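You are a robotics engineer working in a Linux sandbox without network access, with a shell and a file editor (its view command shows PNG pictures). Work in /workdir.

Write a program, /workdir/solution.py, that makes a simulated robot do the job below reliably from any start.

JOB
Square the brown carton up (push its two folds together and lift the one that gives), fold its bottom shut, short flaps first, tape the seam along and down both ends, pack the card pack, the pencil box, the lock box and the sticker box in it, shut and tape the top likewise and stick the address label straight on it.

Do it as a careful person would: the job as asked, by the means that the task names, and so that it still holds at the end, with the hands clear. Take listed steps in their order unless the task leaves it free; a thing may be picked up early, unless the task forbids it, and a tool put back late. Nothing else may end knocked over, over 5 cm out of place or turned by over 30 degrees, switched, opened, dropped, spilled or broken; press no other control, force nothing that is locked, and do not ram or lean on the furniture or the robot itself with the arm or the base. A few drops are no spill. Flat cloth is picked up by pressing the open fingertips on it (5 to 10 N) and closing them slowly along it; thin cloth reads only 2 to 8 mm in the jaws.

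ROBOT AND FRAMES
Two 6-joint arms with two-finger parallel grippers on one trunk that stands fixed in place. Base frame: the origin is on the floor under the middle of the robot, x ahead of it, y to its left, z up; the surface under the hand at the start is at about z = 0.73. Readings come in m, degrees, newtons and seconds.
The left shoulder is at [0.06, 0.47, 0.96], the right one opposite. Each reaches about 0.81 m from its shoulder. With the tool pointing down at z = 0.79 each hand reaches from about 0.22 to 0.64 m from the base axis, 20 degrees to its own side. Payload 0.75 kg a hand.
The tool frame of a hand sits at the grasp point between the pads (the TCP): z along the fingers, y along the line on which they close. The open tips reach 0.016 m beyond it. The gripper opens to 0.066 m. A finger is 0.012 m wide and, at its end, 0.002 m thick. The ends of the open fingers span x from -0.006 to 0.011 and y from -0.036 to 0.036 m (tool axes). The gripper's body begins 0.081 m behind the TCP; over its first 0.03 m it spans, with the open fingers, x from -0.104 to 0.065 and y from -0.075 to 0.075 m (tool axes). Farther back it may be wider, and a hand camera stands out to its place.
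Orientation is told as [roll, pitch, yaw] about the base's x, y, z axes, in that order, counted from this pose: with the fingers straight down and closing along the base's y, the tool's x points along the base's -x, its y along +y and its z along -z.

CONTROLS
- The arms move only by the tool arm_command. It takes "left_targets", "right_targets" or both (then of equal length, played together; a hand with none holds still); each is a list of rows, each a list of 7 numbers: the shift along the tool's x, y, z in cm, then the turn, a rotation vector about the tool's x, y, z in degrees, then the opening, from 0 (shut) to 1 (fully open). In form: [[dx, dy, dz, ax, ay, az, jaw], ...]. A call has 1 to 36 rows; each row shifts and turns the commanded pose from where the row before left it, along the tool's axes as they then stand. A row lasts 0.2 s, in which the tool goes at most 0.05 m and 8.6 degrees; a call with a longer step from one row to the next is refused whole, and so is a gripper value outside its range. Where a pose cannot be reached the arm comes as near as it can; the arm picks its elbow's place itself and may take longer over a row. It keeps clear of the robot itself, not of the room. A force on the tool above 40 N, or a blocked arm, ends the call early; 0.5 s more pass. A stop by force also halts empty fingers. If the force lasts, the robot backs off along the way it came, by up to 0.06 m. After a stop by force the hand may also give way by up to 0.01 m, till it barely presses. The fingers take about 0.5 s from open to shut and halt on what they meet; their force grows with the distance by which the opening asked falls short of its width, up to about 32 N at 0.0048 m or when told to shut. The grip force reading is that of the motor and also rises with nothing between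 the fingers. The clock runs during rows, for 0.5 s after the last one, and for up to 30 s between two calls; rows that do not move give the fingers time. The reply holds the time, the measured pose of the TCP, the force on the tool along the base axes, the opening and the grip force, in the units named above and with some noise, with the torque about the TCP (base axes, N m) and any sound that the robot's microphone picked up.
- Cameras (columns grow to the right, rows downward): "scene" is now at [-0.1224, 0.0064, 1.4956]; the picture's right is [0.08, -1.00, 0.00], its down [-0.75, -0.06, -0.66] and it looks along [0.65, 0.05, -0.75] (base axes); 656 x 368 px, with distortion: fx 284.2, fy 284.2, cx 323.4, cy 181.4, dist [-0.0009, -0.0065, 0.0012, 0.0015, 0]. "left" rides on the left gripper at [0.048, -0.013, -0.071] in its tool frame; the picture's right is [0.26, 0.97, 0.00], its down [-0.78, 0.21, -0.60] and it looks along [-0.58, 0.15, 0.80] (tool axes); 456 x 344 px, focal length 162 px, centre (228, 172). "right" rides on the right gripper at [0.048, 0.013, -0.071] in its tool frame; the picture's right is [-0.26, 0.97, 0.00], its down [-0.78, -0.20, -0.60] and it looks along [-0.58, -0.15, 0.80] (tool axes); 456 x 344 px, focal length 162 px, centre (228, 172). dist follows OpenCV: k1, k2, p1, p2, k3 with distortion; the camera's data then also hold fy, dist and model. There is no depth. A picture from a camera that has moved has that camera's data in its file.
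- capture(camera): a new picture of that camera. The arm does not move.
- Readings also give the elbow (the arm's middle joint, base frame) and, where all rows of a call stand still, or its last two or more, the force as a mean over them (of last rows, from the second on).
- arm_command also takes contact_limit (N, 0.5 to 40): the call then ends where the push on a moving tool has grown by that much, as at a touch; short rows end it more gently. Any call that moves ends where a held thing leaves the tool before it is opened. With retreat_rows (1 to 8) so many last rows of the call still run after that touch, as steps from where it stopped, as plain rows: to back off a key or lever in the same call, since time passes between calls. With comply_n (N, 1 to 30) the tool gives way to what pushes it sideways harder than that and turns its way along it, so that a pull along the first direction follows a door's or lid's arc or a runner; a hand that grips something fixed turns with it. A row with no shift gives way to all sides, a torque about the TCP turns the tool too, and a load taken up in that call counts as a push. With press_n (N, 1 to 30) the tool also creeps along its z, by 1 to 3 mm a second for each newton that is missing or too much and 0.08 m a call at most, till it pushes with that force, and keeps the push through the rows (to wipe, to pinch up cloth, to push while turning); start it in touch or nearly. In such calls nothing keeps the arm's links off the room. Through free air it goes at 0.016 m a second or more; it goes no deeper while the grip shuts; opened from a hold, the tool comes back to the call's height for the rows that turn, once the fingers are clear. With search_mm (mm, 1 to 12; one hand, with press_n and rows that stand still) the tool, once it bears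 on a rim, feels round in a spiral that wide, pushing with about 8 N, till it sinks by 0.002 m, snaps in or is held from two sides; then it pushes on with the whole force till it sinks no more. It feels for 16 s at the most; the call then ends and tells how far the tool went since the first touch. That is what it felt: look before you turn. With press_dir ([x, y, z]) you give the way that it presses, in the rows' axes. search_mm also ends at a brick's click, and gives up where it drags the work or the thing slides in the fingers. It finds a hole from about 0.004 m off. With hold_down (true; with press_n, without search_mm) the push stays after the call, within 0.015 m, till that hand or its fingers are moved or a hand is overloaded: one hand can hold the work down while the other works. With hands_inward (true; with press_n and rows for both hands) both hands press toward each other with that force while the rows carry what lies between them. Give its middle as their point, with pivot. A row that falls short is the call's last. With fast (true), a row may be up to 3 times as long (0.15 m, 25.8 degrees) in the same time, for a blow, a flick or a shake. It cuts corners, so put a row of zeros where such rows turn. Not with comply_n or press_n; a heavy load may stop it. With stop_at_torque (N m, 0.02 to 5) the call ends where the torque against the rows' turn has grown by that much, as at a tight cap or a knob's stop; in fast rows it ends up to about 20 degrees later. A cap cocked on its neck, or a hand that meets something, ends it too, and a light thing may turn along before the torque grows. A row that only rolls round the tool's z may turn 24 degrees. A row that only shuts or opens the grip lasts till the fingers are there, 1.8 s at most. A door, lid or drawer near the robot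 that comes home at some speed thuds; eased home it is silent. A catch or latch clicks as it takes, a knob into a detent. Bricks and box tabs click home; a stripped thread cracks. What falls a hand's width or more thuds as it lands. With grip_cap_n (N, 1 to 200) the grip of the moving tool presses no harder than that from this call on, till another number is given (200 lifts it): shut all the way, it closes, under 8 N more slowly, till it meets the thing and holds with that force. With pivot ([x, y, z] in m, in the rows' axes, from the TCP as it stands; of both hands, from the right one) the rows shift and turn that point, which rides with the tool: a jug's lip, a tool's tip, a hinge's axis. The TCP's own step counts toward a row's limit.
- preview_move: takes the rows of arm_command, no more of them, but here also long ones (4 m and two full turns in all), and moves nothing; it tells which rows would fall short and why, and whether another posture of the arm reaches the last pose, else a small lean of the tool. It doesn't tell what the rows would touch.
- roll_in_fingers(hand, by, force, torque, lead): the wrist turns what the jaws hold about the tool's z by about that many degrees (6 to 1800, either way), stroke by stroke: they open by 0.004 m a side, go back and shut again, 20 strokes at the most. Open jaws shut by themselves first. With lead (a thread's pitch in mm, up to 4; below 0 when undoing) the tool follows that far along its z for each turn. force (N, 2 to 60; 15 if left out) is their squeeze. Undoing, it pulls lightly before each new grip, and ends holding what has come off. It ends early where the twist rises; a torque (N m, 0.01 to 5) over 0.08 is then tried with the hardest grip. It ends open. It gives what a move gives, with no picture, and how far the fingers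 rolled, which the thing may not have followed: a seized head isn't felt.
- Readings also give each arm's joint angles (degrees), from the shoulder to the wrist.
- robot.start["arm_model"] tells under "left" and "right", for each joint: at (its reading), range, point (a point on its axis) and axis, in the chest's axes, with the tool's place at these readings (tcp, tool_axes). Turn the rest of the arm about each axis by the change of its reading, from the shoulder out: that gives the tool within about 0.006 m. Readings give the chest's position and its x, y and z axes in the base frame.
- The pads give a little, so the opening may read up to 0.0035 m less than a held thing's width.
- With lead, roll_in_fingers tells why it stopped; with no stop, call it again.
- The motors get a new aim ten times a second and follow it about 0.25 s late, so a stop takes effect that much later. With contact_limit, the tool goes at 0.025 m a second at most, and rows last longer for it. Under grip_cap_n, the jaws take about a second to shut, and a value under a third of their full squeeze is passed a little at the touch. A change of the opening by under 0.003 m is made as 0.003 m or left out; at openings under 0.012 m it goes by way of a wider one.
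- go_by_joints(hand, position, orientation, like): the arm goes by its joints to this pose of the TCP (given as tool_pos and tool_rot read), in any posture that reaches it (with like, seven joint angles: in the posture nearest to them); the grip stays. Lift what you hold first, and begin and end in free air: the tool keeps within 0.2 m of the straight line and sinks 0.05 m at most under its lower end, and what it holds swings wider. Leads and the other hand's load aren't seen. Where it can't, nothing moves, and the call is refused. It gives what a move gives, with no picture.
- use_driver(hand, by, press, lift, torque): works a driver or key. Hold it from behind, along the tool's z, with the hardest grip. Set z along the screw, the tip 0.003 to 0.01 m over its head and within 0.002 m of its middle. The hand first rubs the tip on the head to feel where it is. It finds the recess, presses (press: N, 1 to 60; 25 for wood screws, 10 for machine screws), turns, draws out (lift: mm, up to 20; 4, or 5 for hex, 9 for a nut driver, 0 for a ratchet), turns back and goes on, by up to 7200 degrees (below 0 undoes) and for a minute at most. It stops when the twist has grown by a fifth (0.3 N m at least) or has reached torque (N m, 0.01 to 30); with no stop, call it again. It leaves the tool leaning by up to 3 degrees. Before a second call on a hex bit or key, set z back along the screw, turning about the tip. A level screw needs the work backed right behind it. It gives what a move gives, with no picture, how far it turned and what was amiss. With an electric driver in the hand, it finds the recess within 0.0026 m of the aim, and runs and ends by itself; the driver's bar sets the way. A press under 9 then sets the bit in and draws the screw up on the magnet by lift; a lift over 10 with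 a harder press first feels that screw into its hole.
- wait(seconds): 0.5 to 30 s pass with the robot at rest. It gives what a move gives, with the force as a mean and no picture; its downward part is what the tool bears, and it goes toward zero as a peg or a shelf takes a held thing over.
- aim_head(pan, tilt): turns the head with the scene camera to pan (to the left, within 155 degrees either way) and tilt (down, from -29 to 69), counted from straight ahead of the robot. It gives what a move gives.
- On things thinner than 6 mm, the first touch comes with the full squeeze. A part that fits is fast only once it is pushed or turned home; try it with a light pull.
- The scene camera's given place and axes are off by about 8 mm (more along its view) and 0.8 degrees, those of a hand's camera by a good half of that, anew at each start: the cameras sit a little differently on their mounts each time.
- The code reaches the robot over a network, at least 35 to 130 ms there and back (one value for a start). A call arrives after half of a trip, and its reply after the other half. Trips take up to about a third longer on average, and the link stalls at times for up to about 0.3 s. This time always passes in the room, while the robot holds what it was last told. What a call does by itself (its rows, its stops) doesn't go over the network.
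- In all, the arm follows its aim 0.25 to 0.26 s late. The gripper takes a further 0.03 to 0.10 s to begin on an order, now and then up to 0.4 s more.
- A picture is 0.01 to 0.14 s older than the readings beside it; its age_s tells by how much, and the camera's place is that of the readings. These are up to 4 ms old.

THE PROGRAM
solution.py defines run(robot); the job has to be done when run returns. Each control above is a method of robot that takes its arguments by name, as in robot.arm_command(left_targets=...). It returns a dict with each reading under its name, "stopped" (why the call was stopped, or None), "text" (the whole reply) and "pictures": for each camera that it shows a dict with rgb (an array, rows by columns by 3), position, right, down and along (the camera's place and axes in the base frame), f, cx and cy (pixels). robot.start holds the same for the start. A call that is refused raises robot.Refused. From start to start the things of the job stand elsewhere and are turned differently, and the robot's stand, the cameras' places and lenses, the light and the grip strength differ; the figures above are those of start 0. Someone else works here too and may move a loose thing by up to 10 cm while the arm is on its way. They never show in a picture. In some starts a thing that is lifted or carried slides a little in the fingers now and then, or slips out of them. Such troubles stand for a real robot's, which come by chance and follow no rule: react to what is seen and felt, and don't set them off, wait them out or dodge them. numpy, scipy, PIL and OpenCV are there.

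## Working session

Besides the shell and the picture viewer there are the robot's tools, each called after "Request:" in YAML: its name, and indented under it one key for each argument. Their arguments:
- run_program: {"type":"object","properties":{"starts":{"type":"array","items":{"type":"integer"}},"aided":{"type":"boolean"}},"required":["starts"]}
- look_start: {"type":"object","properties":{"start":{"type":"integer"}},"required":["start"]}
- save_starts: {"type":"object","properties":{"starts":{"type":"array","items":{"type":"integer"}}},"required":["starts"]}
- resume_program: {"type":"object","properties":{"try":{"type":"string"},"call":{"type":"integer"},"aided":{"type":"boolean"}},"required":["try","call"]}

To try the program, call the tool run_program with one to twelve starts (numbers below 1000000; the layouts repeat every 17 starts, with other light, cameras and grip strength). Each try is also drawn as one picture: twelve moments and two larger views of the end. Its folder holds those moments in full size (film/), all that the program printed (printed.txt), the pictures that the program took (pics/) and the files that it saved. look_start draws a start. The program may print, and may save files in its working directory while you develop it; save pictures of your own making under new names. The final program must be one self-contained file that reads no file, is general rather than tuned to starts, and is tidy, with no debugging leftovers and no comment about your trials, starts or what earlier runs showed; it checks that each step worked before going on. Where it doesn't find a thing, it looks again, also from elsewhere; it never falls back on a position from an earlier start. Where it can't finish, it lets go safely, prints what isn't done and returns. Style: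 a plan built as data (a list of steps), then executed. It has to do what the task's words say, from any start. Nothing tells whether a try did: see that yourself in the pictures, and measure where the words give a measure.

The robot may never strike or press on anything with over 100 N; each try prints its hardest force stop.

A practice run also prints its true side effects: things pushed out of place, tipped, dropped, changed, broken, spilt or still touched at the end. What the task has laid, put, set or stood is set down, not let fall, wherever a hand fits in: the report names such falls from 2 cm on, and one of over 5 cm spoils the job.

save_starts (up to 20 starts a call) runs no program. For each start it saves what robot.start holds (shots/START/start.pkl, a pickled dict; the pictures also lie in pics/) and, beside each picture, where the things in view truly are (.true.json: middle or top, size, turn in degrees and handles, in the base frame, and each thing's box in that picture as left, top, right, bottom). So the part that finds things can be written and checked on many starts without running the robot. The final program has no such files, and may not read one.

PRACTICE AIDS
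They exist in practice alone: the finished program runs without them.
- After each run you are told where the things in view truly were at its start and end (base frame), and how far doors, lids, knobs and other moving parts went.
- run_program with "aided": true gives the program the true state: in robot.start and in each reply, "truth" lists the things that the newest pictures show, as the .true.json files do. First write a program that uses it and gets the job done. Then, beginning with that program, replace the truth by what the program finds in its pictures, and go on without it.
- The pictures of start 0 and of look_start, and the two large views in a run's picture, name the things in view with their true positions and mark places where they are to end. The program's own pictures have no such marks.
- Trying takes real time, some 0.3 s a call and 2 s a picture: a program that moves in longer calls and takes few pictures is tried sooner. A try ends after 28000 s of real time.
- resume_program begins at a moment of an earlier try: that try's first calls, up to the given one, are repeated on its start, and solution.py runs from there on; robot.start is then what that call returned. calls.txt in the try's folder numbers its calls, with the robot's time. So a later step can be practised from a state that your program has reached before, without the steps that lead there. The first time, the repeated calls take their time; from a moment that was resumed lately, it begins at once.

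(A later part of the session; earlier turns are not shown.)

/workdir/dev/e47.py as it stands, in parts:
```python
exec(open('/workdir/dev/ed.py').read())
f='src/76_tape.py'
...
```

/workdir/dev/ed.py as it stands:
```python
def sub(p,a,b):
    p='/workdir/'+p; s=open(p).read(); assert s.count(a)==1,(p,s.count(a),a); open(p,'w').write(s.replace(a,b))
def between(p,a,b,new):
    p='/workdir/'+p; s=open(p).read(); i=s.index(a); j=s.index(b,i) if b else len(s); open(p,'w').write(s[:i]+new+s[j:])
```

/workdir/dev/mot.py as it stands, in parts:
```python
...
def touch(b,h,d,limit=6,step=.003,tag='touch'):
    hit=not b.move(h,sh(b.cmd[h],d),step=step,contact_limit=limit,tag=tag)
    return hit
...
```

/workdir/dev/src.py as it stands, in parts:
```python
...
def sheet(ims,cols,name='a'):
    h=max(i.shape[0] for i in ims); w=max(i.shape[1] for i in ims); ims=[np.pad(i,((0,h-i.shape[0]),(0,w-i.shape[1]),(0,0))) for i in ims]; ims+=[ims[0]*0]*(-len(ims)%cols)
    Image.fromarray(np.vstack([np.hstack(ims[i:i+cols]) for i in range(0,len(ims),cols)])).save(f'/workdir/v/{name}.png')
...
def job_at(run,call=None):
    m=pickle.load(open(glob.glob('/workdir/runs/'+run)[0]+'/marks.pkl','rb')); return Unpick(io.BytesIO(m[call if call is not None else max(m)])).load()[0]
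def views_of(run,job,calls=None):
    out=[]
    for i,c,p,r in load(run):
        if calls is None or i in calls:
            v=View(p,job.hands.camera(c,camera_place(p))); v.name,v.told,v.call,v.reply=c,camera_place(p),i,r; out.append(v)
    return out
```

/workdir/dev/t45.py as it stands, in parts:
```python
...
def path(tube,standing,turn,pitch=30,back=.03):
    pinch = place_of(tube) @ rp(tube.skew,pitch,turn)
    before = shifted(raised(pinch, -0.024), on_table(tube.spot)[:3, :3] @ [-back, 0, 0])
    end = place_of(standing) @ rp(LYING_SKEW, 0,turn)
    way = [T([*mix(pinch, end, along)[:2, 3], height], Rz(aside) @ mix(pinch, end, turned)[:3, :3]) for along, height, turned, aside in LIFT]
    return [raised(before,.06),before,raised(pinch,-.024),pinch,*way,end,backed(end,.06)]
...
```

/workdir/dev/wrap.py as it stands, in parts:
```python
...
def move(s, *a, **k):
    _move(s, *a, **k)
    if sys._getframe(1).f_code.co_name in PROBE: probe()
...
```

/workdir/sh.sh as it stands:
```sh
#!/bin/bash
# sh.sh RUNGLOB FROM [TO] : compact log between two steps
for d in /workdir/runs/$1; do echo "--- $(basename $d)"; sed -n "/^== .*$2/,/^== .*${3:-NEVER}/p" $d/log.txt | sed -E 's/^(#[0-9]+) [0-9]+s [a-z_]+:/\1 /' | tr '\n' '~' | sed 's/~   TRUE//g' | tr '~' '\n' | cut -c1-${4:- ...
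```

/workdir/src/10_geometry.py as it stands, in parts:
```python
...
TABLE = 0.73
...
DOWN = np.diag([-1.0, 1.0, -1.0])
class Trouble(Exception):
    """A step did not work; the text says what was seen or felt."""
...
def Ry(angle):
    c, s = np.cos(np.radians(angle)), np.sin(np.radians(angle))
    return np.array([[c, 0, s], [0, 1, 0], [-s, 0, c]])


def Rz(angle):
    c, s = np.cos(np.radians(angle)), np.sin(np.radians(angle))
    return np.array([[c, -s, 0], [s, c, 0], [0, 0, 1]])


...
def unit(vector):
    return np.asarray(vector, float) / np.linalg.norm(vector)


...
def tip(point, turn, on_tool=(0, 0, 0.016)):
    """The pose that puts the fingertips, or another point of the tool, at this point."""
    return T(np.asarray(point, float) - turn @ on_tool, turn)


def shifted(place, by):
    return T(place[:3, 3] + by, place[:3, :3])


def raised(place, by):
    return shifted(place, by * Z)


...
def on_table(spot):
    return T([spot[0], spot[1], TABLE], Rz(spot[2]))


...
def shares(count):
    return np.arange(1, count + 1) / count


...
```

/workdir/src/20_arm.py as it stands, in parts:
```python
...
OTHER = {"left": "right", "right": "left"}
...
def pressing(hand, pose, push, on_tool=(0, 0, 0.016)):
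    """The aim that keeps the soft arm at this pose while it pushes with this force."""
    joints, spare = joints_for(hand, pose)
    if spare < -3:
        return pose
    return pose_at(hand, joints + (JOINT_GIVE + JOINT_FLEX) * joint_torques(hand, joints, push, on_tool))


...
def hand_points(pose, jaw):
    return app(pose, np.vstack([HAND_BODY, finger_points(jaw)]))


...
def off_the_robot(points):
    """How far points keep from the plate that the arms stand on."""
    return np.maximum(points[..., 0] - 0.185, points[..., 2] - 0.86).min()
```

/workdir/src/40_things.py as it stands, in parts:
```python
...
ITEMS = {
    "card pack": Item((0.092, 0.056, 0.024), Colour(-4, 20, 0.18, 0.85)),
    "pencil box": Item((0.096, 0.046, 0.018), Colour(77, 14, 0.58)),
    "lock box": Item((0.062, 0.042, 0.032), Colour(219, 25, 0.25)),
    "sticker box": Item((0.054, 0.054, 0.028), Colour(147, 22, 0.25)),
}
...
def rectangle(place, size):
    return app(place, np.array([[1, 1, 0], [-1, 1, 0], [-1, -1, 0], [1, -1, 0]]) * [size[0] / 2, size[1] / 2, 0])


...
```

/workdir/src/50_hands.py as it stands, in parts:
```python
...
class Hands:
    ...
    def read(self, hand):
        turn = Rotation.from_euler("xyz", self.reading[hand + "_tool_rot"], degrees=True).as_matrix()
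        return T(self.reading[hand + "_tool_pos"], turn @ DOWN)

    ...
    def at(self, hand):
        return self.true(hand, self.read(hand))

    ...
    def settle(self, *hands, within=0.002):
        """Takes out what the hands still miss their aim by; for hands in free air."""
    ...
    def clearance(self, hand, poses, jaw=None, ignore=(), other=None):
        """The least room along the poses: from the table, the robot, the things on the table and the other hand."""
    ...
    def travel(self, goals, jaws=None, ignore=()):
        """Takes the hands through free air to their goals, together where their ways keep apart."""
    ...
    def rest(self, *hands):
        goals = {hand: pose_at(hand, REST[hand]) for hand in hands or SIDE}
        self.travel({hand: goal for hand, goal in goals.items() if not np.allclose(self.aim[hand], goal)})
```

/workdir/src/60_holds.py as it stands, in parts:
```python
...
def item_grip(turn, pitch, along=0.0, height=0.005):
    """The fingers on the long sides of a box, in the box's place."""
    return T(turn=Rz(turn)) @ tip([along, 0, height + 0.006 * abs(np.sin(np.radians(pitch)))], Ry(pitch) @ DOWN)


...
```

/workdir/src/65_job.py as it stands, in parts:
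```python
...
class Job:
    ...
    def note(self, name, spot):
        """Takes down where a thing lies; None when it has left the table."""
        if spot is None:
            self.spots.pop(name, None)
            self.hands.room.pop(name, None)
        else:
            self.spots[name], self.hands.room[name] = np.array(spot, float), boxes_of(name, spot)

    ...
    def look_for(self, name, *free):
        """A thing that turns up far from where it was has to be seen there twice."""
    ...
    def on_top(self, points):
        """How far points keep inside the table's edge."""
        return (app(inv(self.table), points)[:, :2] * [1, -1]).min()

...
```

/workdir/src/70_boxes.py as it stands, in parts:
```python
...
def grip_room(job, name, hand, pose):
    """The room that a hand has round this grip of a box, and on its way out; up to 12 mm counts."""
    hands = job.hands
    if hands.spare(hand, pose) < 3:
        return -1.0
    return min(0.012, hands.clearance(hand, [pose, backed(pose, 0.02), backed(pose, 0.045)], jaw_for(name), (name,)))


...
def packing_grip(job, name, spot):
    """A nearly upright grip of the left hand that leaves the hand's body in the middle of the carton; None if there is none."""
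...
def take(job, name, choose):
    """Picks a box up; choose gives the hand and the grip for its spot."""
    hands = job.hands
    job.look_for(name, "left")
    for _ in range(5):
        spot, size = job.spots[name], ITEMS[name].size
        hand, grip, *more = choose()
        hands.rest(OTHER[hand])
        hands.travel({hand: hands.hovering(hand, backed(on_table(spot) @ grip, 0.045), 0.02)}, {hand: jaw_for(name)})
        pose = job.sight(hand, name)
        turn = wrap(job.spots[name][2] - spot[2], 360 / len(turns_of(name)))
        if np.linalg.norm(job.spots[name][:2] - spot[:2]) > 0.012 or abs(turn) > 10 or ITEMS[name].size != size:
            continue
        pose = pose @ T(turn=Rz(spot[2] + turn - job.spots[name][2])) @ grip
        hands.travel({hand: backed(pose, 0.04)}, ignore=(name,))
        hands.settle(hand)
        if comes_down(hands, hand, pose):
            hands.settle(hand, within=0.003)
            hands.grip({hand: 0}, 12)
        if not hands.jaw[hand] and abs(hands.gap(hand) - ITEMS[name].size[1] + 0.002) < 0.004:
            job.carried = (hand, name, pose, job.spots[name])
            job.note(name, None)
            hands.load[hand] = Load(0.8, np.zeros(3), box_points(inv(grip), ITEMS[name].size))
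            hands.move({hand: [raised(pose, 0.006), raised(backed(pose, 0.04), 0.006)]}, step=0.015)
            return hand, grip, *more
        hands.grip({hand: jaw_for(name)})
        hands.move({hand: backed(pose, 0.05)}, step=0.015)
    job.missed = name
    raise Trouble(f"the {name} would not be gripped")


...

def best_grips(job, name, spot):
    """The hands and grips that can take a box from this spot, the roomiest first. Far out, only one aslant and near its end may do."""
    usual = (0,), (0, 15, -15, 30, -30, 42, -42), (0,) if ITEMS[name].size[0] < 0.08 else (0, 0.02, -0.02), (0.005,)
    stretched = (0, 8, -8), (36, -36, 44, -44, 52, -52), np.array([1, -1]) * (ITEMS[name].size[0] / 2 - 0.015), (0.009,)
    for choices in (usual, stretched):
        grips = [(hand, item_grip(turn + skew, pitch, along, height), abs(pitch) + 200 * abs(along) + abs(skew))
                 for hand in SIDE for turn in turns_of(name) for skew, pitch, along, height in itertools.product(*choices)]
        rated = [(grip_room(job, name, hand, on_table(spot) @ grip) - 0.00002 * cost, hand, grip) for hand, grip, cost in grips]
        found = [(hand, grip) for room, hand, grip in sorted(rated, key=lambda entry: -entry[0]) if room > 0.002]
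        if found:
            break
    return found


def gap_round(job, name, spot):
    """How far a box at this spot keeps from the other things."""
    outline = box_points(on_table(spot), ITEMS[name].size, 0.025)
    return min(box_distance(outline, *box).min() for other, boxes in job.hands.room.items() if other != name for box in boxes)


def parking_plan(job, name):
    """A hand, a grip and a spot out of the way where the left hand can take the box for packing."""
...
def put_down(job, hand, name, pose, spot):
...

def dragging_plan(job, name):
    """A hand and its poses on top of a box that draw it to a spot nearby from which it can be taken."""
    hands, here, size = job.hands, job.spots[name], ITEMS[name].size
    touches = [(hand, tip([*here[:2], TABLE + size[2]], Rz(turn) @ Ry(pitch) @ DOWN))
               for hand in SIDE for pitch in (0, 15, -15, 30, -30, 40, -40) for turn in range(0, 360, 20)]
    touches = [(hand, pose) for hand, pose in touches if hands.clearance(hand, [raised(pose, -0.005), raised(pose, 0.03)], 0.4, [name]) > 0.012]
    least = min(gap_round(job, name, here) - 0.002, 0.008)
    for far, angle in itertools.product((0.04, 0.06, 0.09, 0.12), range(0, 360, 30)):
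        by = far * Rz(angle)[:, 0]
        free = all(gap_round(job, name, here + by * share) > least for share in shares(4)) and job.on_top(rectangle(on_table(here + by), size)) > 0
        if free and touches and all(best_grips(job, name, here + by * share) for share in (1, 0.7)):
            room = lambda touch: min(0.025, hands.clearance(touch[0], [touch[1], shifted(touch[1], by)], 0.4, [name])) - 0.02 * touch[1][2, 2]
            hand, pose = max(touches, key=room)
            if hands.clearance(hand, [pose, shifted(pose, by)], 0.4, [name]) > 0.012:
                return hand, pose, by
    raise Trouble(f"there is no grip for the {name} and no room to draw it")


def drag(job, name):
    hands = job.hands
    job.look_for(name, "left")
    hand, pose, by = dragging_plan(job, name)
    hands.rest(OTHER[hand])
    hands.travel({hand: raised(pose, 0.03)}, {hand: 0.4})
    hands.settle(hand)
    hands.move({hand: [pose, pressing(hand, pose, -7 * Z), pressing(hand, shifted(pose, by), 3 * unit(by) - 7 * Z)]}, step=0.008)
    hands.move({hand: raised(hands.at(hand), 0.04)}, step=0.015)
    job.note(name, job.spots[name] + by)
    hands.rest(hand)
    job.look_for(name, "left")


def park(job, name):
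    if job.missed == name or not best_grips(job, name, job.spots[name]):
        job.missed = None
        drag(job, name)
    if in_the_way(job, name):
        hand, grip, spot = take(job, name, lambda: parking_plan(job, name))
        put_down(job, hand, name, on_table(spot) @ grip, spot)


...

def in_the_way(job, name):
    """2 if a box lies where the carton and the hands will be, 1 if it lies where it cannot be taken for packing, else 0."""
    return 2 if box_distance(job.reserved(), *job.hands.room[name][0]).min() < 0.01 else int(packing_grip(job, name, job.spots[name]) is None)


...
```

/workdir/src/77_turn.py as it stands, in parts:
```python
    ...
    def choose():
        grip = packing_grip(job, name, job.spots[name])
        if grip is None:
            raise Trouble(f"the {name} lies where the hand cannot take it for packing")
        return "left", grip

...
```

```bash
cd /workdir && cat src/50_hands.py; grep -n "def off_the_robot" -A14 src/*.py
```

```text
# ---------------------------------------------------------------- moving the hands

REST = {"left": np.array([15.0, -15, 120, 10, 65, 0]), "right": np.array([15.0, -15, 120, 10, 65, 0])}
Load = namedtuple("Load", "weight middle points")
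NO_LOAD = Load(0.0, np.zeros(3), np.zeros((0, 3)))


def rows_between(a, b, step, turn):
    return max(1, int(np.ceil(max(apart(a, b) / (step, turn)) - 1e-6)))


def joint_line(hand, *stations):
    """Poses along straight lines in joint space."""
    poses = []
    for a, b in zip(stations, stations[1:]):
        count = 1 + int(max(np.abs(b - a).max() / 9, *apart(pose_at(hand, a), pose_at(hand, b)) / (0.036, 7.2)))
        poses += [pose_at(hand, a + (b - a) * share) for share in shares(count)]
    return poses


def winding_way(first, last, free):
    """Grows a tree of free postures from each end till the two meet; gives the corners of the way, or None."""
    random, trees = np.random.default_rng(0), [{tuple(first): None}, {tuple(last): None}]
    line = lambda a, b: map(tuple, np.linspace(a, b, 2 + int(np.abs(np.subtract(a, b)).max() / 4))[1:])

    def grow(tree, toward):
        node = min(tree, key=lambda node: np.linalg.norm(np.subtract(node, toward)))
        for step in itertools.takewhile(free, line(node, toward)):
            tree.setdefault(step, node)
            node = step
        return node

    def branch(tree, node):
        return [] if node is None else [node, *branch(tree, tree[node])]

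    for k in range(400):
        tree, opposite = trees[k % 2], trees[1 - k % 2]
        meeting = grow(tree, first + (last - first) * random.uniform(-0.1, 1.1) + random.normal(size=6) * 28)
        if grow(opposite, meeting) == meeting:
            way, corners = branch(trees[0], meeting)[::-1] + branch(trees[1], meeting)[1:], [0]
            while corners[-1] < len(way) - 1:
                at = corners[-1]
                corners.append(next(to for to in range(len(way) - 1, at, -1) if to == at + 1 or all(map(free, line(way[at], way[to])))))
            return [np.array(way[at]) for at in corners]


class Hands:
    """Moves the arms. Poses here are true ones: the joints' offsets and friction are allowed for."""

    def __init__(self, robot):
        self.robot, self.reading, self.heard = robot, robot.start, ""
        self.offsets = {hand: np.zeros(6) for hand in SIDE}
        self.mount = {hand: inv(self.read(hand)) @ camera_place(robot.start["pictures"][hand]) for hand in SIDE}
        self.camera_error = {camera: np.zeros(6) for camera in ("scene", *SIDE)}
        self.sent = {hand: self.read(hand) for hand in SIDE}
        self.aim = dict(self.sent)
        self.jaw = {hand: min(1.0, self.gap(hand) / WIDE_OPEN) for hand in SIDE}
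        self.heading = {hand: np.zeros(6) for hand in SIDE}
        self.trim = {hand: np.zeros(6) for hand in SIDE}
        self.load = {hand: NO_LOAD for hand in SIDE}
        self.room, self.adrift = {}, set(SIDE)

    # readings

    def read(self, hand):
        turn = Rotation.from_euler("xyz", self.reading[hand + "_tool_rot"], degrees=True).as_matrix()
        return T(self.reading[hand + "_tool_pos"], turn @ DOWN)

    def true(self, hand, read_pose, offsets=None):
        joints, load = joints_for(hand, read_pose)[0], self.load[hand]
        flex = JOINT_FLEX * joint_torques(hand, joints, -load.weight * Z, load.middle)
        return pose_at(hand, joints + flex + (self.offsets[hand] if offsets is None else offsets))

    def at(self, hand):
        return self.true(hand, self.read(hand))

    def tips(self, hand):
        return app(self.at(hand), 0.016 * Z)

    def gap(self, hand):
        return self.reading[hand + "_finger_gap"]

    def force(self, hand):
        return np.array(self.reading[hand + "_ft_force"])

    def moment(self, hand):
        return np.array(self.reading[hand + "_moment"])

    def call(self, control, **arguments):
        reply = getattr(self.robot, control)(**arguments)
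        if "left_tool_pos" in reply:
            self.reading = reply
        self.heard += " " + str(reply.get("heard", ""))
        return reply

    # pictures

    def camera(self, name, told, error=None, offsets=None):
        """Where a camera truly is when it is told to be there."""
        error = self.camera_error[name] if error is None else error
        if name == "scene":
            return nudged(told, error)
        return self.true(name, told @ inv(self.mount[name]), offsets) @ nudged(self.mount[name], error)

    def view(self, name):
        picture = self.call("capture", camera=name)["pictures"][name]
        view = View(picture, self.camera(name, camera_place(picture)))
        view.name, view.told = name, camera_place(picture)
        return view

    # moves

    def anchor(self, hand):
        """Makes sure that the robot's commanded pose is the one on record; for a hand in free air."""
        angles = Rotation.from_matrix(self.sent[hand][:3, :3] @ DOWN).as_euler("xyz", degrees=True)
        with suppress(self.robot.Refused):
            self.call("go_by_joints", hand=hand, position=self.sent[hand][:3, 3].tolist(), orientation=angles.tolist(),
                      like=self.reading[hand + "_joint angles"])
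            self.adrift.discard(hand)

    def halted(self, hand):
        """After a stop the robot commands what keeps the hand where it is."""
        self.aim[hand], self.heading[hand], self.trim[hand] = self.at(hand), np.zeros(6), np.zeros(6)
        self.sent[hand] = self.orders(hand, [self.aim[hand]])[0]
        self.adrift.add(hand)

    def orders(self, hand, poses):
        """The poses to command so that the hand truly follows these."""
        before, heading, load, out = joints_for(hand, self.aim[hand])[0], self.heading[hand], self.load[hand], []
        for pose in poses:
            joints, spare = joints_for(hand, pose)
            if spare < -6 or np.abs(joints - before).max() > 200:
                raise Trouble(f"the {hand} arm cannot reach {pose[:3, 3].round(3)} that way")
            heading = np.clip(heading + (joints - before) / 0.3, -1, 1)
            bearing = (JOINT_GIVE + JOINT_FLEX) * joint_torques(hand, joints, load.weight * Z, load.middle)
            bearing += JOINT_SAG * joint_torques(hand, joints, Z, -0.1 * Z)
            extra = JOINT_LAG * heading + bearing + self.trim[hand] - self.offsets[hand]
            out.append(pose_at(hand, joints + extra))
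            before = joints
        self.heading[hand] = heading
        return out

    def play(self, paths, jaws=None, jolts=0, **options):
        """Runs one pose a row for each hand; a jaw is one value or one a row. False if more force stops came than the jolts allowed."""
        count = max(map(len, paths.values()))
        padded = lambda values: list(values) + [values[-1]] * (count - len(values))
        jaws = {hand: padded(np.atleast_1d((jaws or {}).get(hand, self.jaw[hand]))) for hand in paths}
        orders = {hand: self.orders(hand, padded(poses)) for hand, poses in paths.items()}
        done = 0
        while done < count:
            rows, last, source = {hand: [] for hand in paths}, dict(self.sent), []
            for k in range(done, count):
                parts = max(rows_between(last[hand], orders[hand][k], 0.049, 8.5) for hand in paths)
                if source and len(source) + parts > 36:
                    break
                for hand in paths:
                    start = last[hand]
                    for share in shares(parts):
                        pose = mix(start, orders[hand][k], share)
                        change, last[hand] = inv(last[hand]) @ pose, pose
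                        rows[hand].append([*map(float, change[:3, 3] * 100), *map(float, rotv(change[:3, :3])), float(jaws[hand][k])])
                source += [k] * parts
            reply = self.call("arm_command", **{hand + "_targets": rows[hand] for hand in paths}, **options)
            self.sent, done = last, source[-1] + 1
            self.jaw.update({hand: jaws[hand][done - 1] for hand in paths})
            short = [key.split()[0] for key in reply if "out of reach" in key]
            for hand in paths if reply["stopped"] else short:
                self.halted(hand)
            if short:
                raise Trouble(f"the {short[0]} arm fell short of its aim")
            jolts -= bool(reply["stopped"]) and "held thing left" not in reply["stopped"]
            if jolts < 0:
                return False
            for hand in paths:
                if reply["stopped"] and hand in reply["stopped"].split(":")[0] and self.load[hand].weight:
                    self.load[hand] = NO_LOAD
                    raise Slipped(f"what the {hand} hand carried has slipped out of its fingers")
            if reply["stopped"]:
                done = source[int(reply["stopped"].split("row ")[1].split()[0].strip(":")) - 1]
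        self.aim.update({hand: poses[-1] for hand, poses in paths.items()})
        return True

    def move(self, ways, jaws=None, step=0.035, turn=7.0, hold=0, **options):
        """Straight lines through the poses; the hands keep in step from pose to pose."""
        ways = {hand: [way] if isinstance(way, np.ndarray) else list(way) for hand, way in ways.items()}
        paths = {hand: [self.aim[hand]] for hand in ways}
        for k in range(max(map(len, ways.values()))):
            goals = {hand: way[min(k, len(way) - 1)] for hand, way in ways.items()}
            count = max(rows_between(paths[hand][-1], goal, step, turn) for hand, goal in goals.items())
            for hand, goal in goals.items():
                start = paths[hand][-1]
                paths[hand] += [mix(start, goal, share) for share in shares(count)]
        if not self.play({hand: path[1:] + path[-1:] * hold for hand, path in paths.items()}, jaws, **options):
            raise Trouble("a move was stopped by a force")

    def grip(self, jaws, force=200):
        rows = 3 if force > 30 else 6
        self.play({hand: [self.aim[hand]] * rows for hand in jaws}, jaws, grip_cap_n=force)

    def settle(self, *hands, within=0.002):
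        """Takes out what the hands still miss their aim by; for hands in free air."""
        for doubt in (0.5, 0.0):
            off = [hand for hand in hands if np.linalg.norm(self.tips(hand) - app(self.aim[hand], 0.016 * Z)) > within]
            for hand in off:
                miss = joints_for(hand, self.aim[hand])[0] - joints_for(hand, self.at(hand))[0]
                reversal = (np.sign(miss) - self.heading[hand]) * (np.abs(miss) > 0.15)
                self.heading[hand] = self.heading[hand] + reversal
                self.trim[hand] = np.clip(self.trim[hand] + miss * (np.abs(miss) > 0.15) - doubt * reversal * JOINT_LAG, -3, 3)
            if off:
                self.play({hand: [self.aim[hand]] for hand in off})

    # free ways

    def points(self, hand, pose, jaw=None):
        return np.vstack([hand_points(pose, self.jaw[hand] if jaw is None else jaw), app(pose, self.load[hand].points)])

    def spare(self, hand, pose):
        """How many degrees the joints keep from their ends."""
        joints, spare = joints_for(hand, pose)
        return min(spare + 4, joints_for(hand, pose_at(hand, joints - self.offsets[hand]))[1])

    def hovering(self, hand, pose, by):
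        """The pose raised by this much, leaning toward the shoulder as far as the arm needs to reach it."""
        point = app(pose, 0.016 * Z) + by * Z
        axis = unit(np.cross(Z, shoulder(hand) - point))
        poses = [tip(point, rotm(axis * lean) @ pose[:3, :3]) for lean in range(0, 31, 3)]
        return max(poses, key=lambda pose: min(self.spare(hand, pose), 8))

    def clearance(self, hand, poses, jaw=None, ignore=(), other=None):
        """The least room along the poses: from the table, the robot, the things on the table and the other hand."""
        own = np.vstack([self.points(hand, pose, jaw) for pose in poses])
        joints = [joints_for(hand, pose)[0] for pose in poses]
        arm = np.vstack([forearm_points(hand, angles) for angles in joints])
        room = [min(self.spare(hand, pose) for pose in poses) * 0.006, 0.001 * (85 - np.abs(np.diff(joints, axis=0)).max(initial=0)),
                own[:, 2].min() - TABLE + 0.012, off_the_robot(own) + 0.012]
        for name, boxes in self.room.items():
            for box in boxes if name not in ignore else ():
                room += [box_distance(own, *box).min(), box_distance(arm, *box).min() - 0.03]
        if other is not None:
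            theirs = self.points(OTHER[hand], other)
            their_arm = forearm_points(OTHER[hand], joints_for(OTHER[hand], other)[0])
            room += [cdist(own, theirs).min() - 0.025, cdist(own, their_arm).min() - 0.04, cdist(arm, theirs).min() - 0.04]
        return min(room)

    def route(self, hand, goal, jaw, ignore=(), other=None):
        """The shortest of many ways to the goal that keeps clear of everything known."""
        start = self.aim[hand]
        other = self.aim[OTHER[hand]] if other is None else other
        room = lambda poses: self.clearance(hand, poses, jaw, ignore, other)
        ends = [(end, room([end]) - 0.002) for end in (start, goal)]
        slack = lambda pose: room([pose]) - min(0.022, *(there + 0.3 * apart(pose, end)[0] for end, there in ends))
        first, last = joints_for(hand, start)[0], joints_for(hand, goal)[0]
        random = np.random.default_rng(0)
        near = lambda pose, back, up: joints_for(hand, raised(backed(pose, back), up))[0]
        exits = [(0, 0), (0, 0.05), (0.04, 0.02), (0, 0.1), (0.06, 0.08), (0, 0.17)]
        middles = [[], [REST[hand]], [(first + last) / 2 - [12, 12, 0, 0, 0, 0]]]
        middles += [[(first + last) / 2 + random.normal(size=6) * [18, 18, 18, 25, 20, 25]] for _ in range(8)]
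        ways = [[first, *([near(start, *a)] if any(a) else []), *middle, *([near(goal, *b)] if any(b) else []), last]
                for a in exits for b in exits for middle in middles]
        ways.sort(key=lambda way: np.abs(np.diff(way, axis=0) * [2, 2, 1.5, 1, 1, 1]).max(1).sum())
        best = (-np.inf, None)
        for way in ways:
            poses, least = joint_line(hand, *way), 0.0
            for pose in poses[::-1]:
                least = min(least, slack(pose))
                if least < best[0]:
                    break
            if least >= 0:
                return poses
            if least > best[0]:
                best = (least, poses)
        if best[0] < -0.004:
            within = lambda joints: (np.abs(joints - JOINT_RANGE.mean(1)) < np.ptp(JOINT_RANGE, axis=1) / 2).all()
            way = winding_way(first, last, lambda joints: within(joints) and slack(pose_at(hand, joints)) > -0.003)
            if way:
                return joint_line(hand, *way)
        if best[0] < -0.012:
            raise Trouble(f"no free way for the {hand} hand to {goal[:3, 3].round(3)}")
        return best[1]

    def travel(self, goals, jaws=None, ignore=()):
        """Takes the hands through free air to their goals, together where their ways keep apart."""
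        jaws = jaws or {}
        wide = {hand: max(self.jaw[hand], jaws.get(hand, 0)) for hand in goals}
        for hand in goals:
            self.trim[hand] = np.zeros(6)
        batches = [{hand: None} for hand in goals]
        if len(goals) == 2:
            paths = {hand: self.route(hand, goal, wide[hand], ignore, goals[OTHER[hand]]) for hand, goal in goals.items()}
            pairs = [[path[min(k, len(path) - 1)] for path in paths.values()] for k in range(max(map(len, paths.values())))]
            if all(cdist(*map(self.points, paths, pair)).min() > 0.05 for pair in pairs):
                batches = [paths]
        for batch in batches:
            paths = {hand: path or self.route(hand, goals[hand], wide[hand], ignore) for hand, path in batch.items()}
            if not self.play(paths, jaws):
                raise Trouble("a hand met something on its way")
        for hand in self.adrift & set(goals):
            self.anchor(hand)

    def look_at(self, hand, point, normal):
        """Takes a hand's camera to where it has the squarest view of a point on a face."""
        sights = []
        for yaw, pitch, far, column in itertools.product(range(-160, 180, 20), (-30, -15, 0, 15, 30), (0.2, 0.26), (-0.7, -0.35, 0, 0.35, 0.7)):
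            turn = Rz(yaw) @ Ry(-pitch) @ DOWN @ self.mount[hand][:3, :3]
            ray = turn @ unit([column, -0.45, 1])
            sights.append((ray @ normal + 0.1 * abs(column), T(point - far * ray, turn) @ inv(self.mount[hand])))
        for slant, pose in sorted(sights, key=lambda sight: sight[0]):
            if slant < -0.25 and self.spare(hand, pose) > 8 and self.clearance(hand, [pose], other=self.aim[OTHER[hand]]) > 0.03:
                with suppress(Trouble):
                    return self.travel({hand: pose}, {hand: 0})

    def rest(self, *hands):
        goals = {hand: pose_at(hand, REST[hand]) for hand in hands or SIDE}
        self.travel({hand: goal for hand, goal in goals.items() if not np.allclose(self.aim[hand], goal)})


src/20_arm.py:86:def off_the_robot(points):
src/20_arm.py-87-    """How far points keep from the plate that the arms stand on."""
src/20_arm.py-88-    return np.maximum(points[..., 0] - 0.185, points[..., 2] - 0.86).min()
src/20_arm.py-89-
src/20_arm.py-90-
```

```bash
cd /workdir && cat src/20_arm.py; grep -h "would meet" runs/*/log.txt | sed 's/.*(row [0-9]*: //' | cut -c1-60 | sed 's/;.*//' | sort | uniq -c
```

```text
# ---------------------------------------------------------------- the arms' build

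SIDE = {"left": -1.0, "right": 1.0}
OTHER = {"left": "right", "right": "left"}
UPPER_ARM, FOREARM, HAND, ELBOW_BEND = 0.3059, 0.3, 0.1997, 11.31
JOINT_RANGE = np.array([[-175, 175], [-104, 70], [2, 158], [-175, 175], [6, 126], [-175, 175]], float)
JOINT_GIVE = np.array([0.6, 0.22, 0.3, 0.9, 0.35, 2.5])  # degrees per N m
JOINT_FLEX = np.array([0.0, 0.1, 0.0, 0.6, 0.0, 0.0])  # the same, but hidden from the motors
JOINT_LAG = np.array([0.26, 0.5, 0.5, 0.15, 0.13, 0.37])  # friction keeps a joint this far behind
JOINT_SAG = np.array([0.0, 1.87, 2.08, 4.3, 3.2, 0.0])  # degrees per metre of lever of the hand's own weight
WIDE_OPEN = 0.066
HAND_BODY = np.array([[x, y, -depth] for x, half, depths in (
    (0.065, 0.03, (0.055, 0.09)), (0.04, 0.03, (0.055,)), (-0.104, 0.025, (0.089, 0.12)), (-0.082, 0.025, (0.089,)),
    (-0.06, 0.025, (0.089, 0.12)), (0.02, 0.075, (0.081, 0.111)), (-0.02, 0.075, (0.081, 0.111)), (0.03, 0.04, (0.081,)),
    (-0.03, 0.04, (0.081,)), (0.035, 0.035, (0.14, 0.17, 0.2)), (-0.035, 0.035, (0.14, 0.17, 0.2)))
    for y in (-half, 0, half) for depth in depths])


def shoulder(hand):
    return np.array([0.06, -0.47 * SIDE[hand], 0.96])


def chain(hand, joints):
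    """The tool's pose, and a point and the axis of each joint."""
    side, top = SIDE[hand], shoulder(hand)
    waist = Rz(side * joints[0])
    elbow = top + UPPER_ARM * (waist @ Ry(joints[1] + ELBOW_BEND))[:, 2]
    fore = waist @ Ry(joints[1] + joints[2])
    wrist = elbow + FOREARM * fore[:, 2]
    bent = fore @ Rz(side * joints[3]) @ Ry(joints[4])
    tool = bent @ Rz(side * joints[5])
    axes = np.array([side * Z, waist[:, 1], waist[:, 1], side * fore[:, 2], bent[:, 1], side * tool[:, 2]])
    return T(wrist + HAND * tool[:, 2], tool), np.array([top, top, elbow, wrist, wrist, wrist]), axes


def pose_at(hand, joints):
    return chain(hand, joints)[0]


def joints_for(hand, pose):
    """The joints that give this pose, or the nearest to it, and how many degrees they have to spare."""
    side = SIDE[hand]
    wrist = pose[:3, 3] - HAND * pose[:3, 2] - shoulder(hand)
    reach = np.linalg.norm(wrist)
    cosine = min(1.0, (reach ** 2 - UPPER_ARM ** 2 - FOREARM ** 2) / (2 * UPPER_ARM * FOREARM))
    elbow = np.arccos(max(cosine, -1))
    lean = np.arctan2(np.hypot(*wrist[:2]), wrist[2]) - np.arctan2(FOREARM * np.sin(elbow), UPPER_ARM + FOREARM * cosine)
    waist, lean, elbow = np.degrees([np.arctan2(wrist[1], wrist[0]), lean, elbow])
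    rest = (Rz(waist) @ Ry(lean + elbow)).T @ pose[:3, :3]
    roll, bend, spin = np.degrees([np.arctan2(rest[1, 2], rest[0, 2]), np.arccos(np.clip(rest[2, 2], -1, 1)),
                                   np.arctan2(rest[2, 1], -rest[2, 0])])
    joints = np.array([side * waist, lean - ELBOW_BEND, elbow + ELBOW_BEND, side * roll, bend, side * spin])
    spare = min((joints - JOINT_RANGE[:, 0]).min(), (JOINT_RANGE[:, 1] - joints).min(), (0.602 - reach) * 600)
    return joints, spare


def joint_torques(hand, joints, force, on_tool):
    """What a force on a point of the tool does to the joints."""
    pose, points, axes = chain(hand, joints)
    return np.cross(axes, app(pose, on_tool) - points) @ np.asarray(force, float)


def pressing(hand, pose, push, on_tool=(0, 0, 0.016)):
    """The aim that keeps the soft arm at this pose while it pushes with this force."""
    joints, spare = joints_for(hand, pose)
    if spare < -3:
        return pose
    return pose_at(hand, joints + (JOINT_GIVE + JOINT_FLEX) * joint_torques(hand, joints, push, on_tool))


def finger_points(jaw):
    half = jaw * WIDE_OPEN / 2
    return np.array([[x * (0.006 + 0.28 * back), side * (half + 0.003 + 0.27 * back), 0.016 - back]
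                     for back in np.linspace(0, 0.072, 5) for x in (-1, 1) for side in (-1, 1)])


def hand_points(pose, jaw):
    return app(pose, np.vstack([HAND_BODY, finger_points(jaw)]))


def forearm_points(hand, joints):
    elbow, wrist = chain(hand, joints)[1][2:4]
    return elbow + (wrist - elbow) * np.linspace(0, 1, 9)[:, None]


def off_the_robot(points):
    """How far points keep from the plate that the arms stand on."""
    return np.maximum(points[..., 0] - 0.185, points[..., 2] - 0.86).min()


      1 the arm would meet the other arm
      7 the arm would meet the robot's body
```

```bash
cd /workdir && ./sh.sh '144_start101' 'make room' NEVER 200 | head -24; ls runs/144_start101/pics | head -40 | tr '\n' ' '; cat > dev/t52.py <<'E'
import sys,time; sys.path.insert(0,'/workdir/dev')
from src import *
run='144_start101'; job=job_at(run,79); V=views_of(run,job,tuple(range(22,90)))
for v in V:
    t=[t for t in v.reply.get('truth',[]) if t['name']=='card pack']
    print(v.call,v.name,t[:1] and (t[0]['centre'],t[0]['yaw']))
print({k:v.round(3) for k,v in job.spots.items()})
for hand,grip in best_grips(job,'card pack',job.spots['card pack'])[:20]:
    pose=on_table(job.spots['card pack'])@grip
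    print(hand,pose[:3,3].round(3),pose[:3,2].round(2),pose[:3,0].round(2),round(grip_room(job,'card pack',hand,pose),4),round(off_the_robot(hand_points(pose,1)),4))
sheet([v.rgb for v in V if v.call in (43,44,46,56,57,61,69)],3)
E
python3 dev/t52.py
```

```text
--- 144_start101
== 25 [2] make room
#26 travel l 347,361,994 e 0,0,1 F 5,-2,1 g 66.1 | r 347,-360,995 e 0,0,1 F 5,1,2 g 66.1 | 
#30 travel l 436,155,817 e 0,-1,1 F -5,4,1 g 60.0 | 
#32 travel l 434,157,791 e -1,0,-1 F 1,-0,2 g 60.0 | 
#33 move l 433,158,758 e -2,0,-2 F -0,-1,0 g 60.0 | 
#34 move l 433,158,750 e -2,1,-1 F -0,1,2 g 60.0 | 
#35 grip l 433,159,748 e -2,1,-3 F -1,1,3 g 41.2 | 
#36 move l 433,158,792 e -2,1,-5 F 1,0,-4 g 41.2 | 
#37 travel l 388,276,769 e -2,1,-2 F 4,-2,-5 g 41.2 | 
#38 settle l 389,275,770 e -1,0,-1 F -0,-0,-4 g 41.2 | 
#39 move l 389,277,748 e 2,0,3 F -1,-0,7 g 41.2 | 
#40 grip l 384,277,748 e -3,0,3 F -7,2,16 g 58.9 | 
#41 move l 390,278,799 e 0,3,-2 F -1,-1,-4 g 60.3 | 
#42 travel l 347,360,993 e 0,-0,-0 F 3,-2,0 g 60.3 | 
#45 travel l 274,94,816 e -2,-0,-0 F -3,4,1 g 66.1 | 
#47 travel l 274,96,789 e -1,2,-1 F 1,-1,2 g 66.1 | 
#48 settle l 273,94,787 e -2,0,-2 F -2,5,2 g 66.1 | 
#49 settle l 274,94,788 e -1,1,-2 F -0,-0,-3 g 66.1 | 
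#50 move l 276,91,759 e 1,-2,1 F -0,0,2 g 66.1 | 
#51 move l 276,92,751 e 0,-2,1 F -0,0,2 g 66.1 | 
#52 grip l 276,92,749 e 1,-1,-0 F -0,2,1 g 0.0 | 
#53 grip l 277,92,749 e 1,-2,-1 F 1,-0,2 g 66.1 | 
#54 move l 275,93,798 e -1,-0,-2 F -0,-1,-2 g 66.1 | 
000_left.json 000_left.png 000_right.json 000_right.png 000_scene.json 000_scene.png 006_scene.json 006_scene.png 008_left.json 008_left.png 009_right.json 009_right.png 012_left.json 012_left.png 013_right.json 013_right.png 017_left.json 017_left.png 018_right.json 018_right.png 022_left.json 022_left.png 023_right.json 023_right.png 026_left.json 026_left.png 027_right.json 027_right.png 030_left.json 030_left.png 031_right.json 031_right.png 034_scene.json 034_scene.png 035_scene.json 035_scene.png 036_left.json 036_left.png 039_left.json 039_left.png 22 right ([0.267, 0.075, 0.742], -86.0)
24 left ([0.267, 0.075, 0.742], -86.0)
25 right ([0.267, 0.075, 0.742], -86.0)
27 scene ([0.267, 0.075, 0.742], -86.0)
28 scene ([0.267, 0.075, 0.742], -86.0)
29 left ([0.267, 0.075, 0.742], -86.0)
31 left ([0.267, 0.075, 0.742], -86.0)
43 scene ([0.267, 0.075, 0.742], -86.0)
44 left ([0.267, 0.075, 0.742], -86.0)
46 left ([0.267, 0.075, 0.742], -86.0)
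56 left ([0.232, 0.031, 0.742], -87.0)
57 scene ([0.232, 0.031, 0.742], -87.0)
58 left ([0.232, 0.031, 0.742], -87.0)
61 right ([0.232, 0.031, 0.742], -87.0)
69 left ([0.235, 0.045, 0.742], -88.0)
71 left ([0.235, 0.045, 0.742], -88.0)
74 scene ([0.235, 0.045, 0.742], -88.0)
79 scene ([0.235, 0.045, 0.742], -88.0)
80 scene ([0.235, 0.045, 0.742], -88.0)
81 scene ([0.235, 0.045, 0.742], -88.0)
82 left ([0.235, 0.045, 0.742], -88.0)
84 left ([0.235, 0.045, 0.742], -88.0)
87 scene ([0.235, 0.045, 0.742], -88.0)
{'flat': array([  0.427,  -0.106, -12.287]), 'gun': array([  0.467,  -0.526, -13.476]), 'feeder': array([  0.62 ,   0.088, -12.   ]), 'card pack': array([ 0.245,  0.042, 91.819]), 'pencil box': array([ 0.316,  0.255, 89.324]), 'sticker box': array([ 0.515,  0.261, 79.693]), 'leaflet': array([ 0.781, -0.246,  0.   ]), 'lock box': array([ 0.39 ,  0.275, 90.   ])}
right [0.253 0.001 0.755] [-0.12  0.68 -0.72] [ 0.12 -0.71 -0.69] 0.012 0.0009
right [0.252 0.002 0.755] [-0.1   0.58 -0.81] [ 0.14 -0.8  -0.59] 0.0108 -0.0012
right [0.252 0.002 0.755] [-0.1   0.58 -0.81] [-0.14  0.8   0.59] 0.0108 -0.0012
left [0.25  0.086 0.754] [-0.08 -0.78 -0.62] [ 0.07  0.61 -0.79] 0.0081 -0.0039
right [ 0.253 -0.001  0.754] [-0.13  0.78 -0.62] [ 0.1  -0.61 -0.79] 0.0076 0.0028
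left [0.25  0.084 0.755] [-0.07 -0.69 -0.72] [ 0.08  0.72 -0.69] 0.0069 -0.0051
left [0.25  0.082 0.755] [-0.06 -0.58 -0.81] [-0.09 -0.8   0.59] 0.0056 -0.0064
left [0.25  0.082 0.755] [-0.06 -0.58 -0.81] [ 0.09  0.8  -0.59] 0.0056 -0.0064
right [0.242 0.06  0.754] [-0.13  0.78 -0.62] [ 0.1  -0.61 -0.79] 0.0042 -0.0078
right [0.242 0.06  0.754] [-0.13  0.78 -0.62] [-0.1   0.61  0.79] 0.0042 -0.0078
right [0.253 0.001 0.755] [-0.12  0.68 -0.72] [-0.12  0.71  0.69] 0.0035 0.0009
```

```bash
cd /workdir; grep -c "drag:" runs/1[0-4]*/log.txt | grep -v ":0"; cat src/77_turn.py | sed -n '50,100p'; grep -n "^ITEMS" -A8 src/40_things.py | cut -c1-200; grep -n "def item_grip" -A6 src/60_holds.py
```

```text
runs/115_start54/log.txt:4
runs/121_start54/log.txt:4
runs/128_start71/log.txt:4
runs/135_start88/log.txt:4
runs/144_start105/log.txt:4
    hands.move({hand: [pressing(hand, spreading(place, hand, angle), 6 * outward(hand, angle)) for angle in sweep(0, -58, 6)] for hand in SIDE}, step=0.008)
    hands.move({hand: [spreading(place, hand, -12), raised(spreading(place, hand, -12), 0.05)] for hand in SIDE}, step=0.015)
    job.note_carton(flaps=(SPREAD, job.carton.flaps[1], SPREAD, job.carton.flaps[3]))
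    hands.rest()
    if not job.see_carton(*SIDE, flaps=(10, 3, 10, 3)) or max(job.carton.flaps[::2]) > -15:
        raise Trouble("the long flaps have not stayed open")


def in_carton(job, name):
    """Whether the left hand's camera, from over the carton, sees a box's colour in it."""
    view = job.hands.view("left")
    inside = rectangle(raised(on_table(job.carton.spot), 0.04), (2 * HALF_WIDE, 2 * HALF_LONG))
    return view.share(view.painted(ITEMS[name].colour), [inside]) > 0.012


def pack(job, name):
    """Stacks a box in one half of the carton."""
    hands = job.hands

    def choose():
        grip = packing_grip(job, name, job.spots[name])
        if grip is None:
            raise Trouble(f"the {name} lies where the hand cannot take it for packing")
        return "left", grip

    if name not in job.spots:
        hands.travel({"left": packing_way(hands, place_of(job.carton), name, item_grip(0, 6, 0))[0]}, {"left": 1})
        if in_carton(job, name):
            return
    job.look_for(name, "left")
    for _ in range(3):
        if packing_grip(job, name, job.spots[name]) is None:
            park(job, name)
    _, grip = take(job, name, choose)
    hands.travel({"left": packing_way(hands, place_of(job.carton), name, grip)[0]})
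    still_holding(job, "left", name)
    if not job.see_carton("right", shift=0.004, flaps=2):
        job.find_carton()
    above, between, inside = packing_way(hands, place_of(job.carton), name, grip)
    hands.move({"left": above})
    hands.settle("left")
    hands.move({"left": [between, raised(inside, 0.015)]}, step=0.015)
    set_down(job, "left", name, inside)
    hands.move({"left": [between, above]}, step=0.02)
    if not in_carton(job, name):
        raise Trouble(f"the {name} is not to be seen in the carton")

13:ITEMS = {
14-    "card pack": Item((0.092, 0.056, 0.024), Colour(-4, 20, 0.18, 0.85)),
15-    "pencil box": Item((0.096, 0.046, 0.018), Colour(77, 14, 0.58)),
16-    "lock box": Item((0.062, 0.042, 0.032), Colour(219, 25, 0.25)),
17-    "sticker box": Item((0.054, 0.054, 0.028), Colour(147, 22, 0.25)),
18-}
19-RED = Colour(5, 16, 0.95)
20-WHITE = Colour(0, 180, 0.0, 0.13, 0.25)
21-DARK = Colour(0, 180, 0.0, 0.2, -9.0, -0.3)
62:def item_grip(turn, pitch, along=0.0, height=0.005):
63-    """The fingers on the long sides of a box, in the box's place."""
64-    return T(turn=Rz(turn)) @ tip([along, 0, height + 0.006 * abs(np.sin(np.radians(pitch)))], Ry(pitch) @ DOWN)
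65-
66-
67-def stack_place(place, y, height):
68-    """The place of a box in the carton, so far along the seam; its x leads toward the middle."""
```

```bash
cd /workdir && cat > /tmp/e.py <<'E'
exec(open('/workdir/dev/ed.py').read())
p='src/70_boxes.py'
sub(p,'''    job.missed = name
    raise Trouble(f"the {name} would not be gripped")''','''    raise Trouble(f"the {name} would not be gripped")''')
sub(p,'''        hand, grip, *more = choose()
        hands.rest(OTHER[hand])''','''        hand, grip, *more = choose()
        job.missed = name
        hands.rest(OTHER[hand])''')
sub(p,'''            job.carried = (hand, name, pose, job.spots[name])
''','''            job.carried, job.missed = (hand, name, pose, job.spots[name]), None
''')
between(p,'def best_grips(','def gap_round(','''def best_grips(job, name, spot, stretch=True):
    """The hands and grips that can take a box from this spot, the roomiest first. With stretch, one aslant and near its end may do."""
    usual = (0,), (0, 15, -15, 30, -30, 42, -42), (0,) if ITEMS[name].size[0] < 0.08 else (0, 0.02, -0.02), (0.005,)
    stretched = (0, 8, -8), (36, -36, 44, -44, 52, -52), np.array([1, -1]) * (ITEMS[name].size[0] / 2 - 0.015), (0.009,)
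    for choices in (usual, stretched)[:1 + stretch]:
        grips = [(hand, item_grip(turn + skew, pitch, along, height), abs(pitch) + 200 * abs(along) + abs(skew))
                 for hand in SIDE for turn in turns_of(name) for skew, pitch, along, height in itertools.product(*choices)]
        rated = [(grip_room(job, name, hand, on_table(spot) @ grip) - 0.00002 * cost, hand, grip) for hand, grip, cost in grips]
        found = [(hand, grip) for room, hand, grip in sorted(rated, key=lambda entry: -entry[0]) if room > 0.002]
        if found:
            break
    return found


''')
between(p,'def dragging_plan(','def in_the_way(','''def dragging_plan(job, name):
    """A hand, its pose on top of a box and a shift that draws the box to where it can be taken; None if there is none."""
    hands, here, size = job.hands, job.spots[name], ITEMS[name].size
    touches = [(hand, tip([*here[:2], TABLE + size[2]], Rz(turn) @ Ry(pitch) @ DOWN))
               for hand in SIDE for pitch in (0, 15, -15, 30, -30, 40, -40) for turn in range(0, 360, 20)]
    touches = [(hand, pose) for hand, pose in touches if hands.clearance(hand, [raised(pose, -0.005), raised(pose, 0.03)], 0.4, [name]) > 0.012]
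    least = min(gap_round(job, name, here) - 0.002, 0.008)
    for stretch, far, angle in itertools.product((False, True), (0.04, 0.06, 0.09, 0.12), range(0, 360, 30)) if touches else ():
        by = far * Rz(angle)[:, 0]
        free = all(gap_round(job, name, here + by * share) > least for share in shares(4)) and job.on_top(rectangle(on_table(here + by), size)) > 0
        if free and all(best_grips(job, name, here + by * share, stretch) for share in (1, 0.7)):
            room = lambda touch: min(0.025, hands.clearance(touch[0], [touch[1], shifted(touch[1], by)], 0.4, [name])) - 0.02 * touch[1][2, 2]
            hand, pose = max(touches, key=room)
            if hands.clearance(hand, [pose, shifted(pose, by)], 0.4, [name]) > 0.012:
                return hand, pose, by


def drag(job, name, hand, pose, by):
    hands = job.hands
    hands.rest(OTHER[hand])
    hands.travel({hand: raised(pose, 0.03)}, {hand: 0.4})
    hands.settle(hand)
    hands.move({hand: [pose, pressing(hand, pose, -7 * Z), pressing(hand, shifted(pose, by), 3 * unit(by) - 7 * Z)]}, step=0.008)
    hands.move({hand: raised(hands.at(hand), 0.04)}, step=0.015)
    job.note(name, job.spots[name] + by)
    hands.rest(hand)
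    job.look_for(name, "left")


def hard_to_take(job, name):
    return job.missed == name or not best_grips(job, name, job.spots[name], stretch=False)


def park(job, name):
    """Puts a box out of the way; one that is hard to take is drawn to a better spot first."""
    if hard_to_take(job, name):
        job.missed = None
        job.look_for(name, "left")
        plan = dragging_plan(job, name)
        if plan:
            drag(job, name, *plan)
    if in_the_way(job, name):
        hand, grip, spot = take(job, name, lambda: parking_plan(job, name))
        put_down(job, hand, name, on_table(spot) @ grip, spot)


def parkable(job, name):
    with suppress(Trouble):
        return bool(hard_to_take(job, name) and dragging_plan(job, name) or parking_plan(job, name))


''')
sub('src/77_turn.py','''        if packing_grip(job, name, job.spots[name]) is None:
            park(job, name)''','''        if job.missed == name or packing_grip(job, name, job.spots[name]) is None:
            park(job, name)''')
E
python3 /tmp/e.py; cat >> dev/t52.py <<'E'
job.missed=None
t=time.time(); print(hard_to_take(job,'card pack'),dragging_plan(job,'card pack'),parkable(job,'card pack'),time.time()-t)
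E
python3 dev/t52.py | tail -5; grep -n "drag\|park" dev/wrap.py | cut -c1-200; ./sh.sh '144_start108' 'tape the bottom' 'keep the room' 210 | grep -v "^#[0-9]* \(travel\|settle\)" | sed -n '1,75p' | grep " N\|T9\|T8\|==\|Trouble\|STOP"
```

```text
right [0.253 0.001 0.755] [-0.12  0.68 -0.72] [-0.12  0.71  0.69] 0.0035 0.0009
True ('left', array([[-0.966,  0.   , -0.259,  0.25 ],
       [ 0.   ,  1.   ,  0.   ,  0.042],
       [ 0.259,  0.   , -0.966,  0.769],
       [ 0.   ,  0.   ,  0.   ,  1.   ]]), array([0.04, 0.  , 0.  ])) True 1.3838465213775635
== 159 [9] tape the bottom
#200 T9 ask 4.2 f 6.3 g 22.4 est 4,9,53 |roller 2,5,62 t 52 gz 1,0 c 366,-97,56 rip
#208 T81 ask 3.4 f 6.1 g 22.4 est 5,82,53 |roller 4,79,62 t 42 gz 1,-0 c 366,-97,56 rip
#210 T99 ask 3.2 f 5.5 g 22.6 est 4,97,56 |roller 4,97,62 t 39 gz 1,-0 c 366,-97,56 rip
#215 N36 ask 4.0 f 1.1 g 21.9 est 4,132,38  
#216 N36 ask 5.0 f 1.2 g 22.0 est 6,121,31  
#217 N36 ask 6.0 f 2.3 g 23.2 est 8,127,20  
#219 N36 ask 7.0 f 5.7 g 24.1 est 5,127,40 |roller 3,121,47 t 33 gz 2,-0 c 362,-98,56 rip
#220 N14 ask 7.0 f -2.2 g 23.2 est 12,121,43  
#221 N14 ask 8.0 f -2.7 g 22.0 est 12,116,49  
#222 N14 ask 9.0 f -6.9 g 22.6 est 13,131,29  
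#223 N14 ask 10.0 f -3.7 g 22.0 est 9,121,40  
#224 N14 ask 11.0 f -7.3 g 22.2 est 11,125,35  
#225 N14 ask 11.0 f -4.8 g 22.2 est 11,125,35  
#226 N14 ask 11.0 f -4.5 g 22.2 est 11,125,35  
#227 N14 ask 11.0 f -4.6 g 22.2 est 11,125,35  
#228 N-7 ask 11.0 f -9.1 g 23.9 est 17,149,6  
#229 N-7 ask 11.0 f -4.1 g 23.0 est 7,134,16  
#230 N-7 ask 11.0 f -7.9 g 23.2 est 8,138,12  
#231 N-7 ask 11.0 f -5.1 g 23.2 est 8,138,12  
#232 N-7 ask 11.0 f -6.0 g 23.2 est 8,138,12  
#233 N-7 ask 11.0 f -6.1 g 23.2 est 8,138,12  
#234 N-7 ask 11.0 f -5.9 g 23.2 est 8,138,12  
#235 N-7 ask 11.0 f -5.9 g 23.2 est 8,138,12  
== 239 [10] put the gun back
== 247 [11] check the bottom's strip
Trouble in the step 'check the bottom's strip': the strip has bare places (far end, seam, near end: [0, 0, 2]) at trouble BBF=90 FBF=90 LBF=90 LW=88 RBF=90 at 366,-98,851 yaw 56 recovered BBF=90 FBF=90 LBF=90 L
== 257 [8] take the tape gun
   STOP stopped in row 3 (right hand): the held thing left the tool; the commanded pose is now the measured one
```

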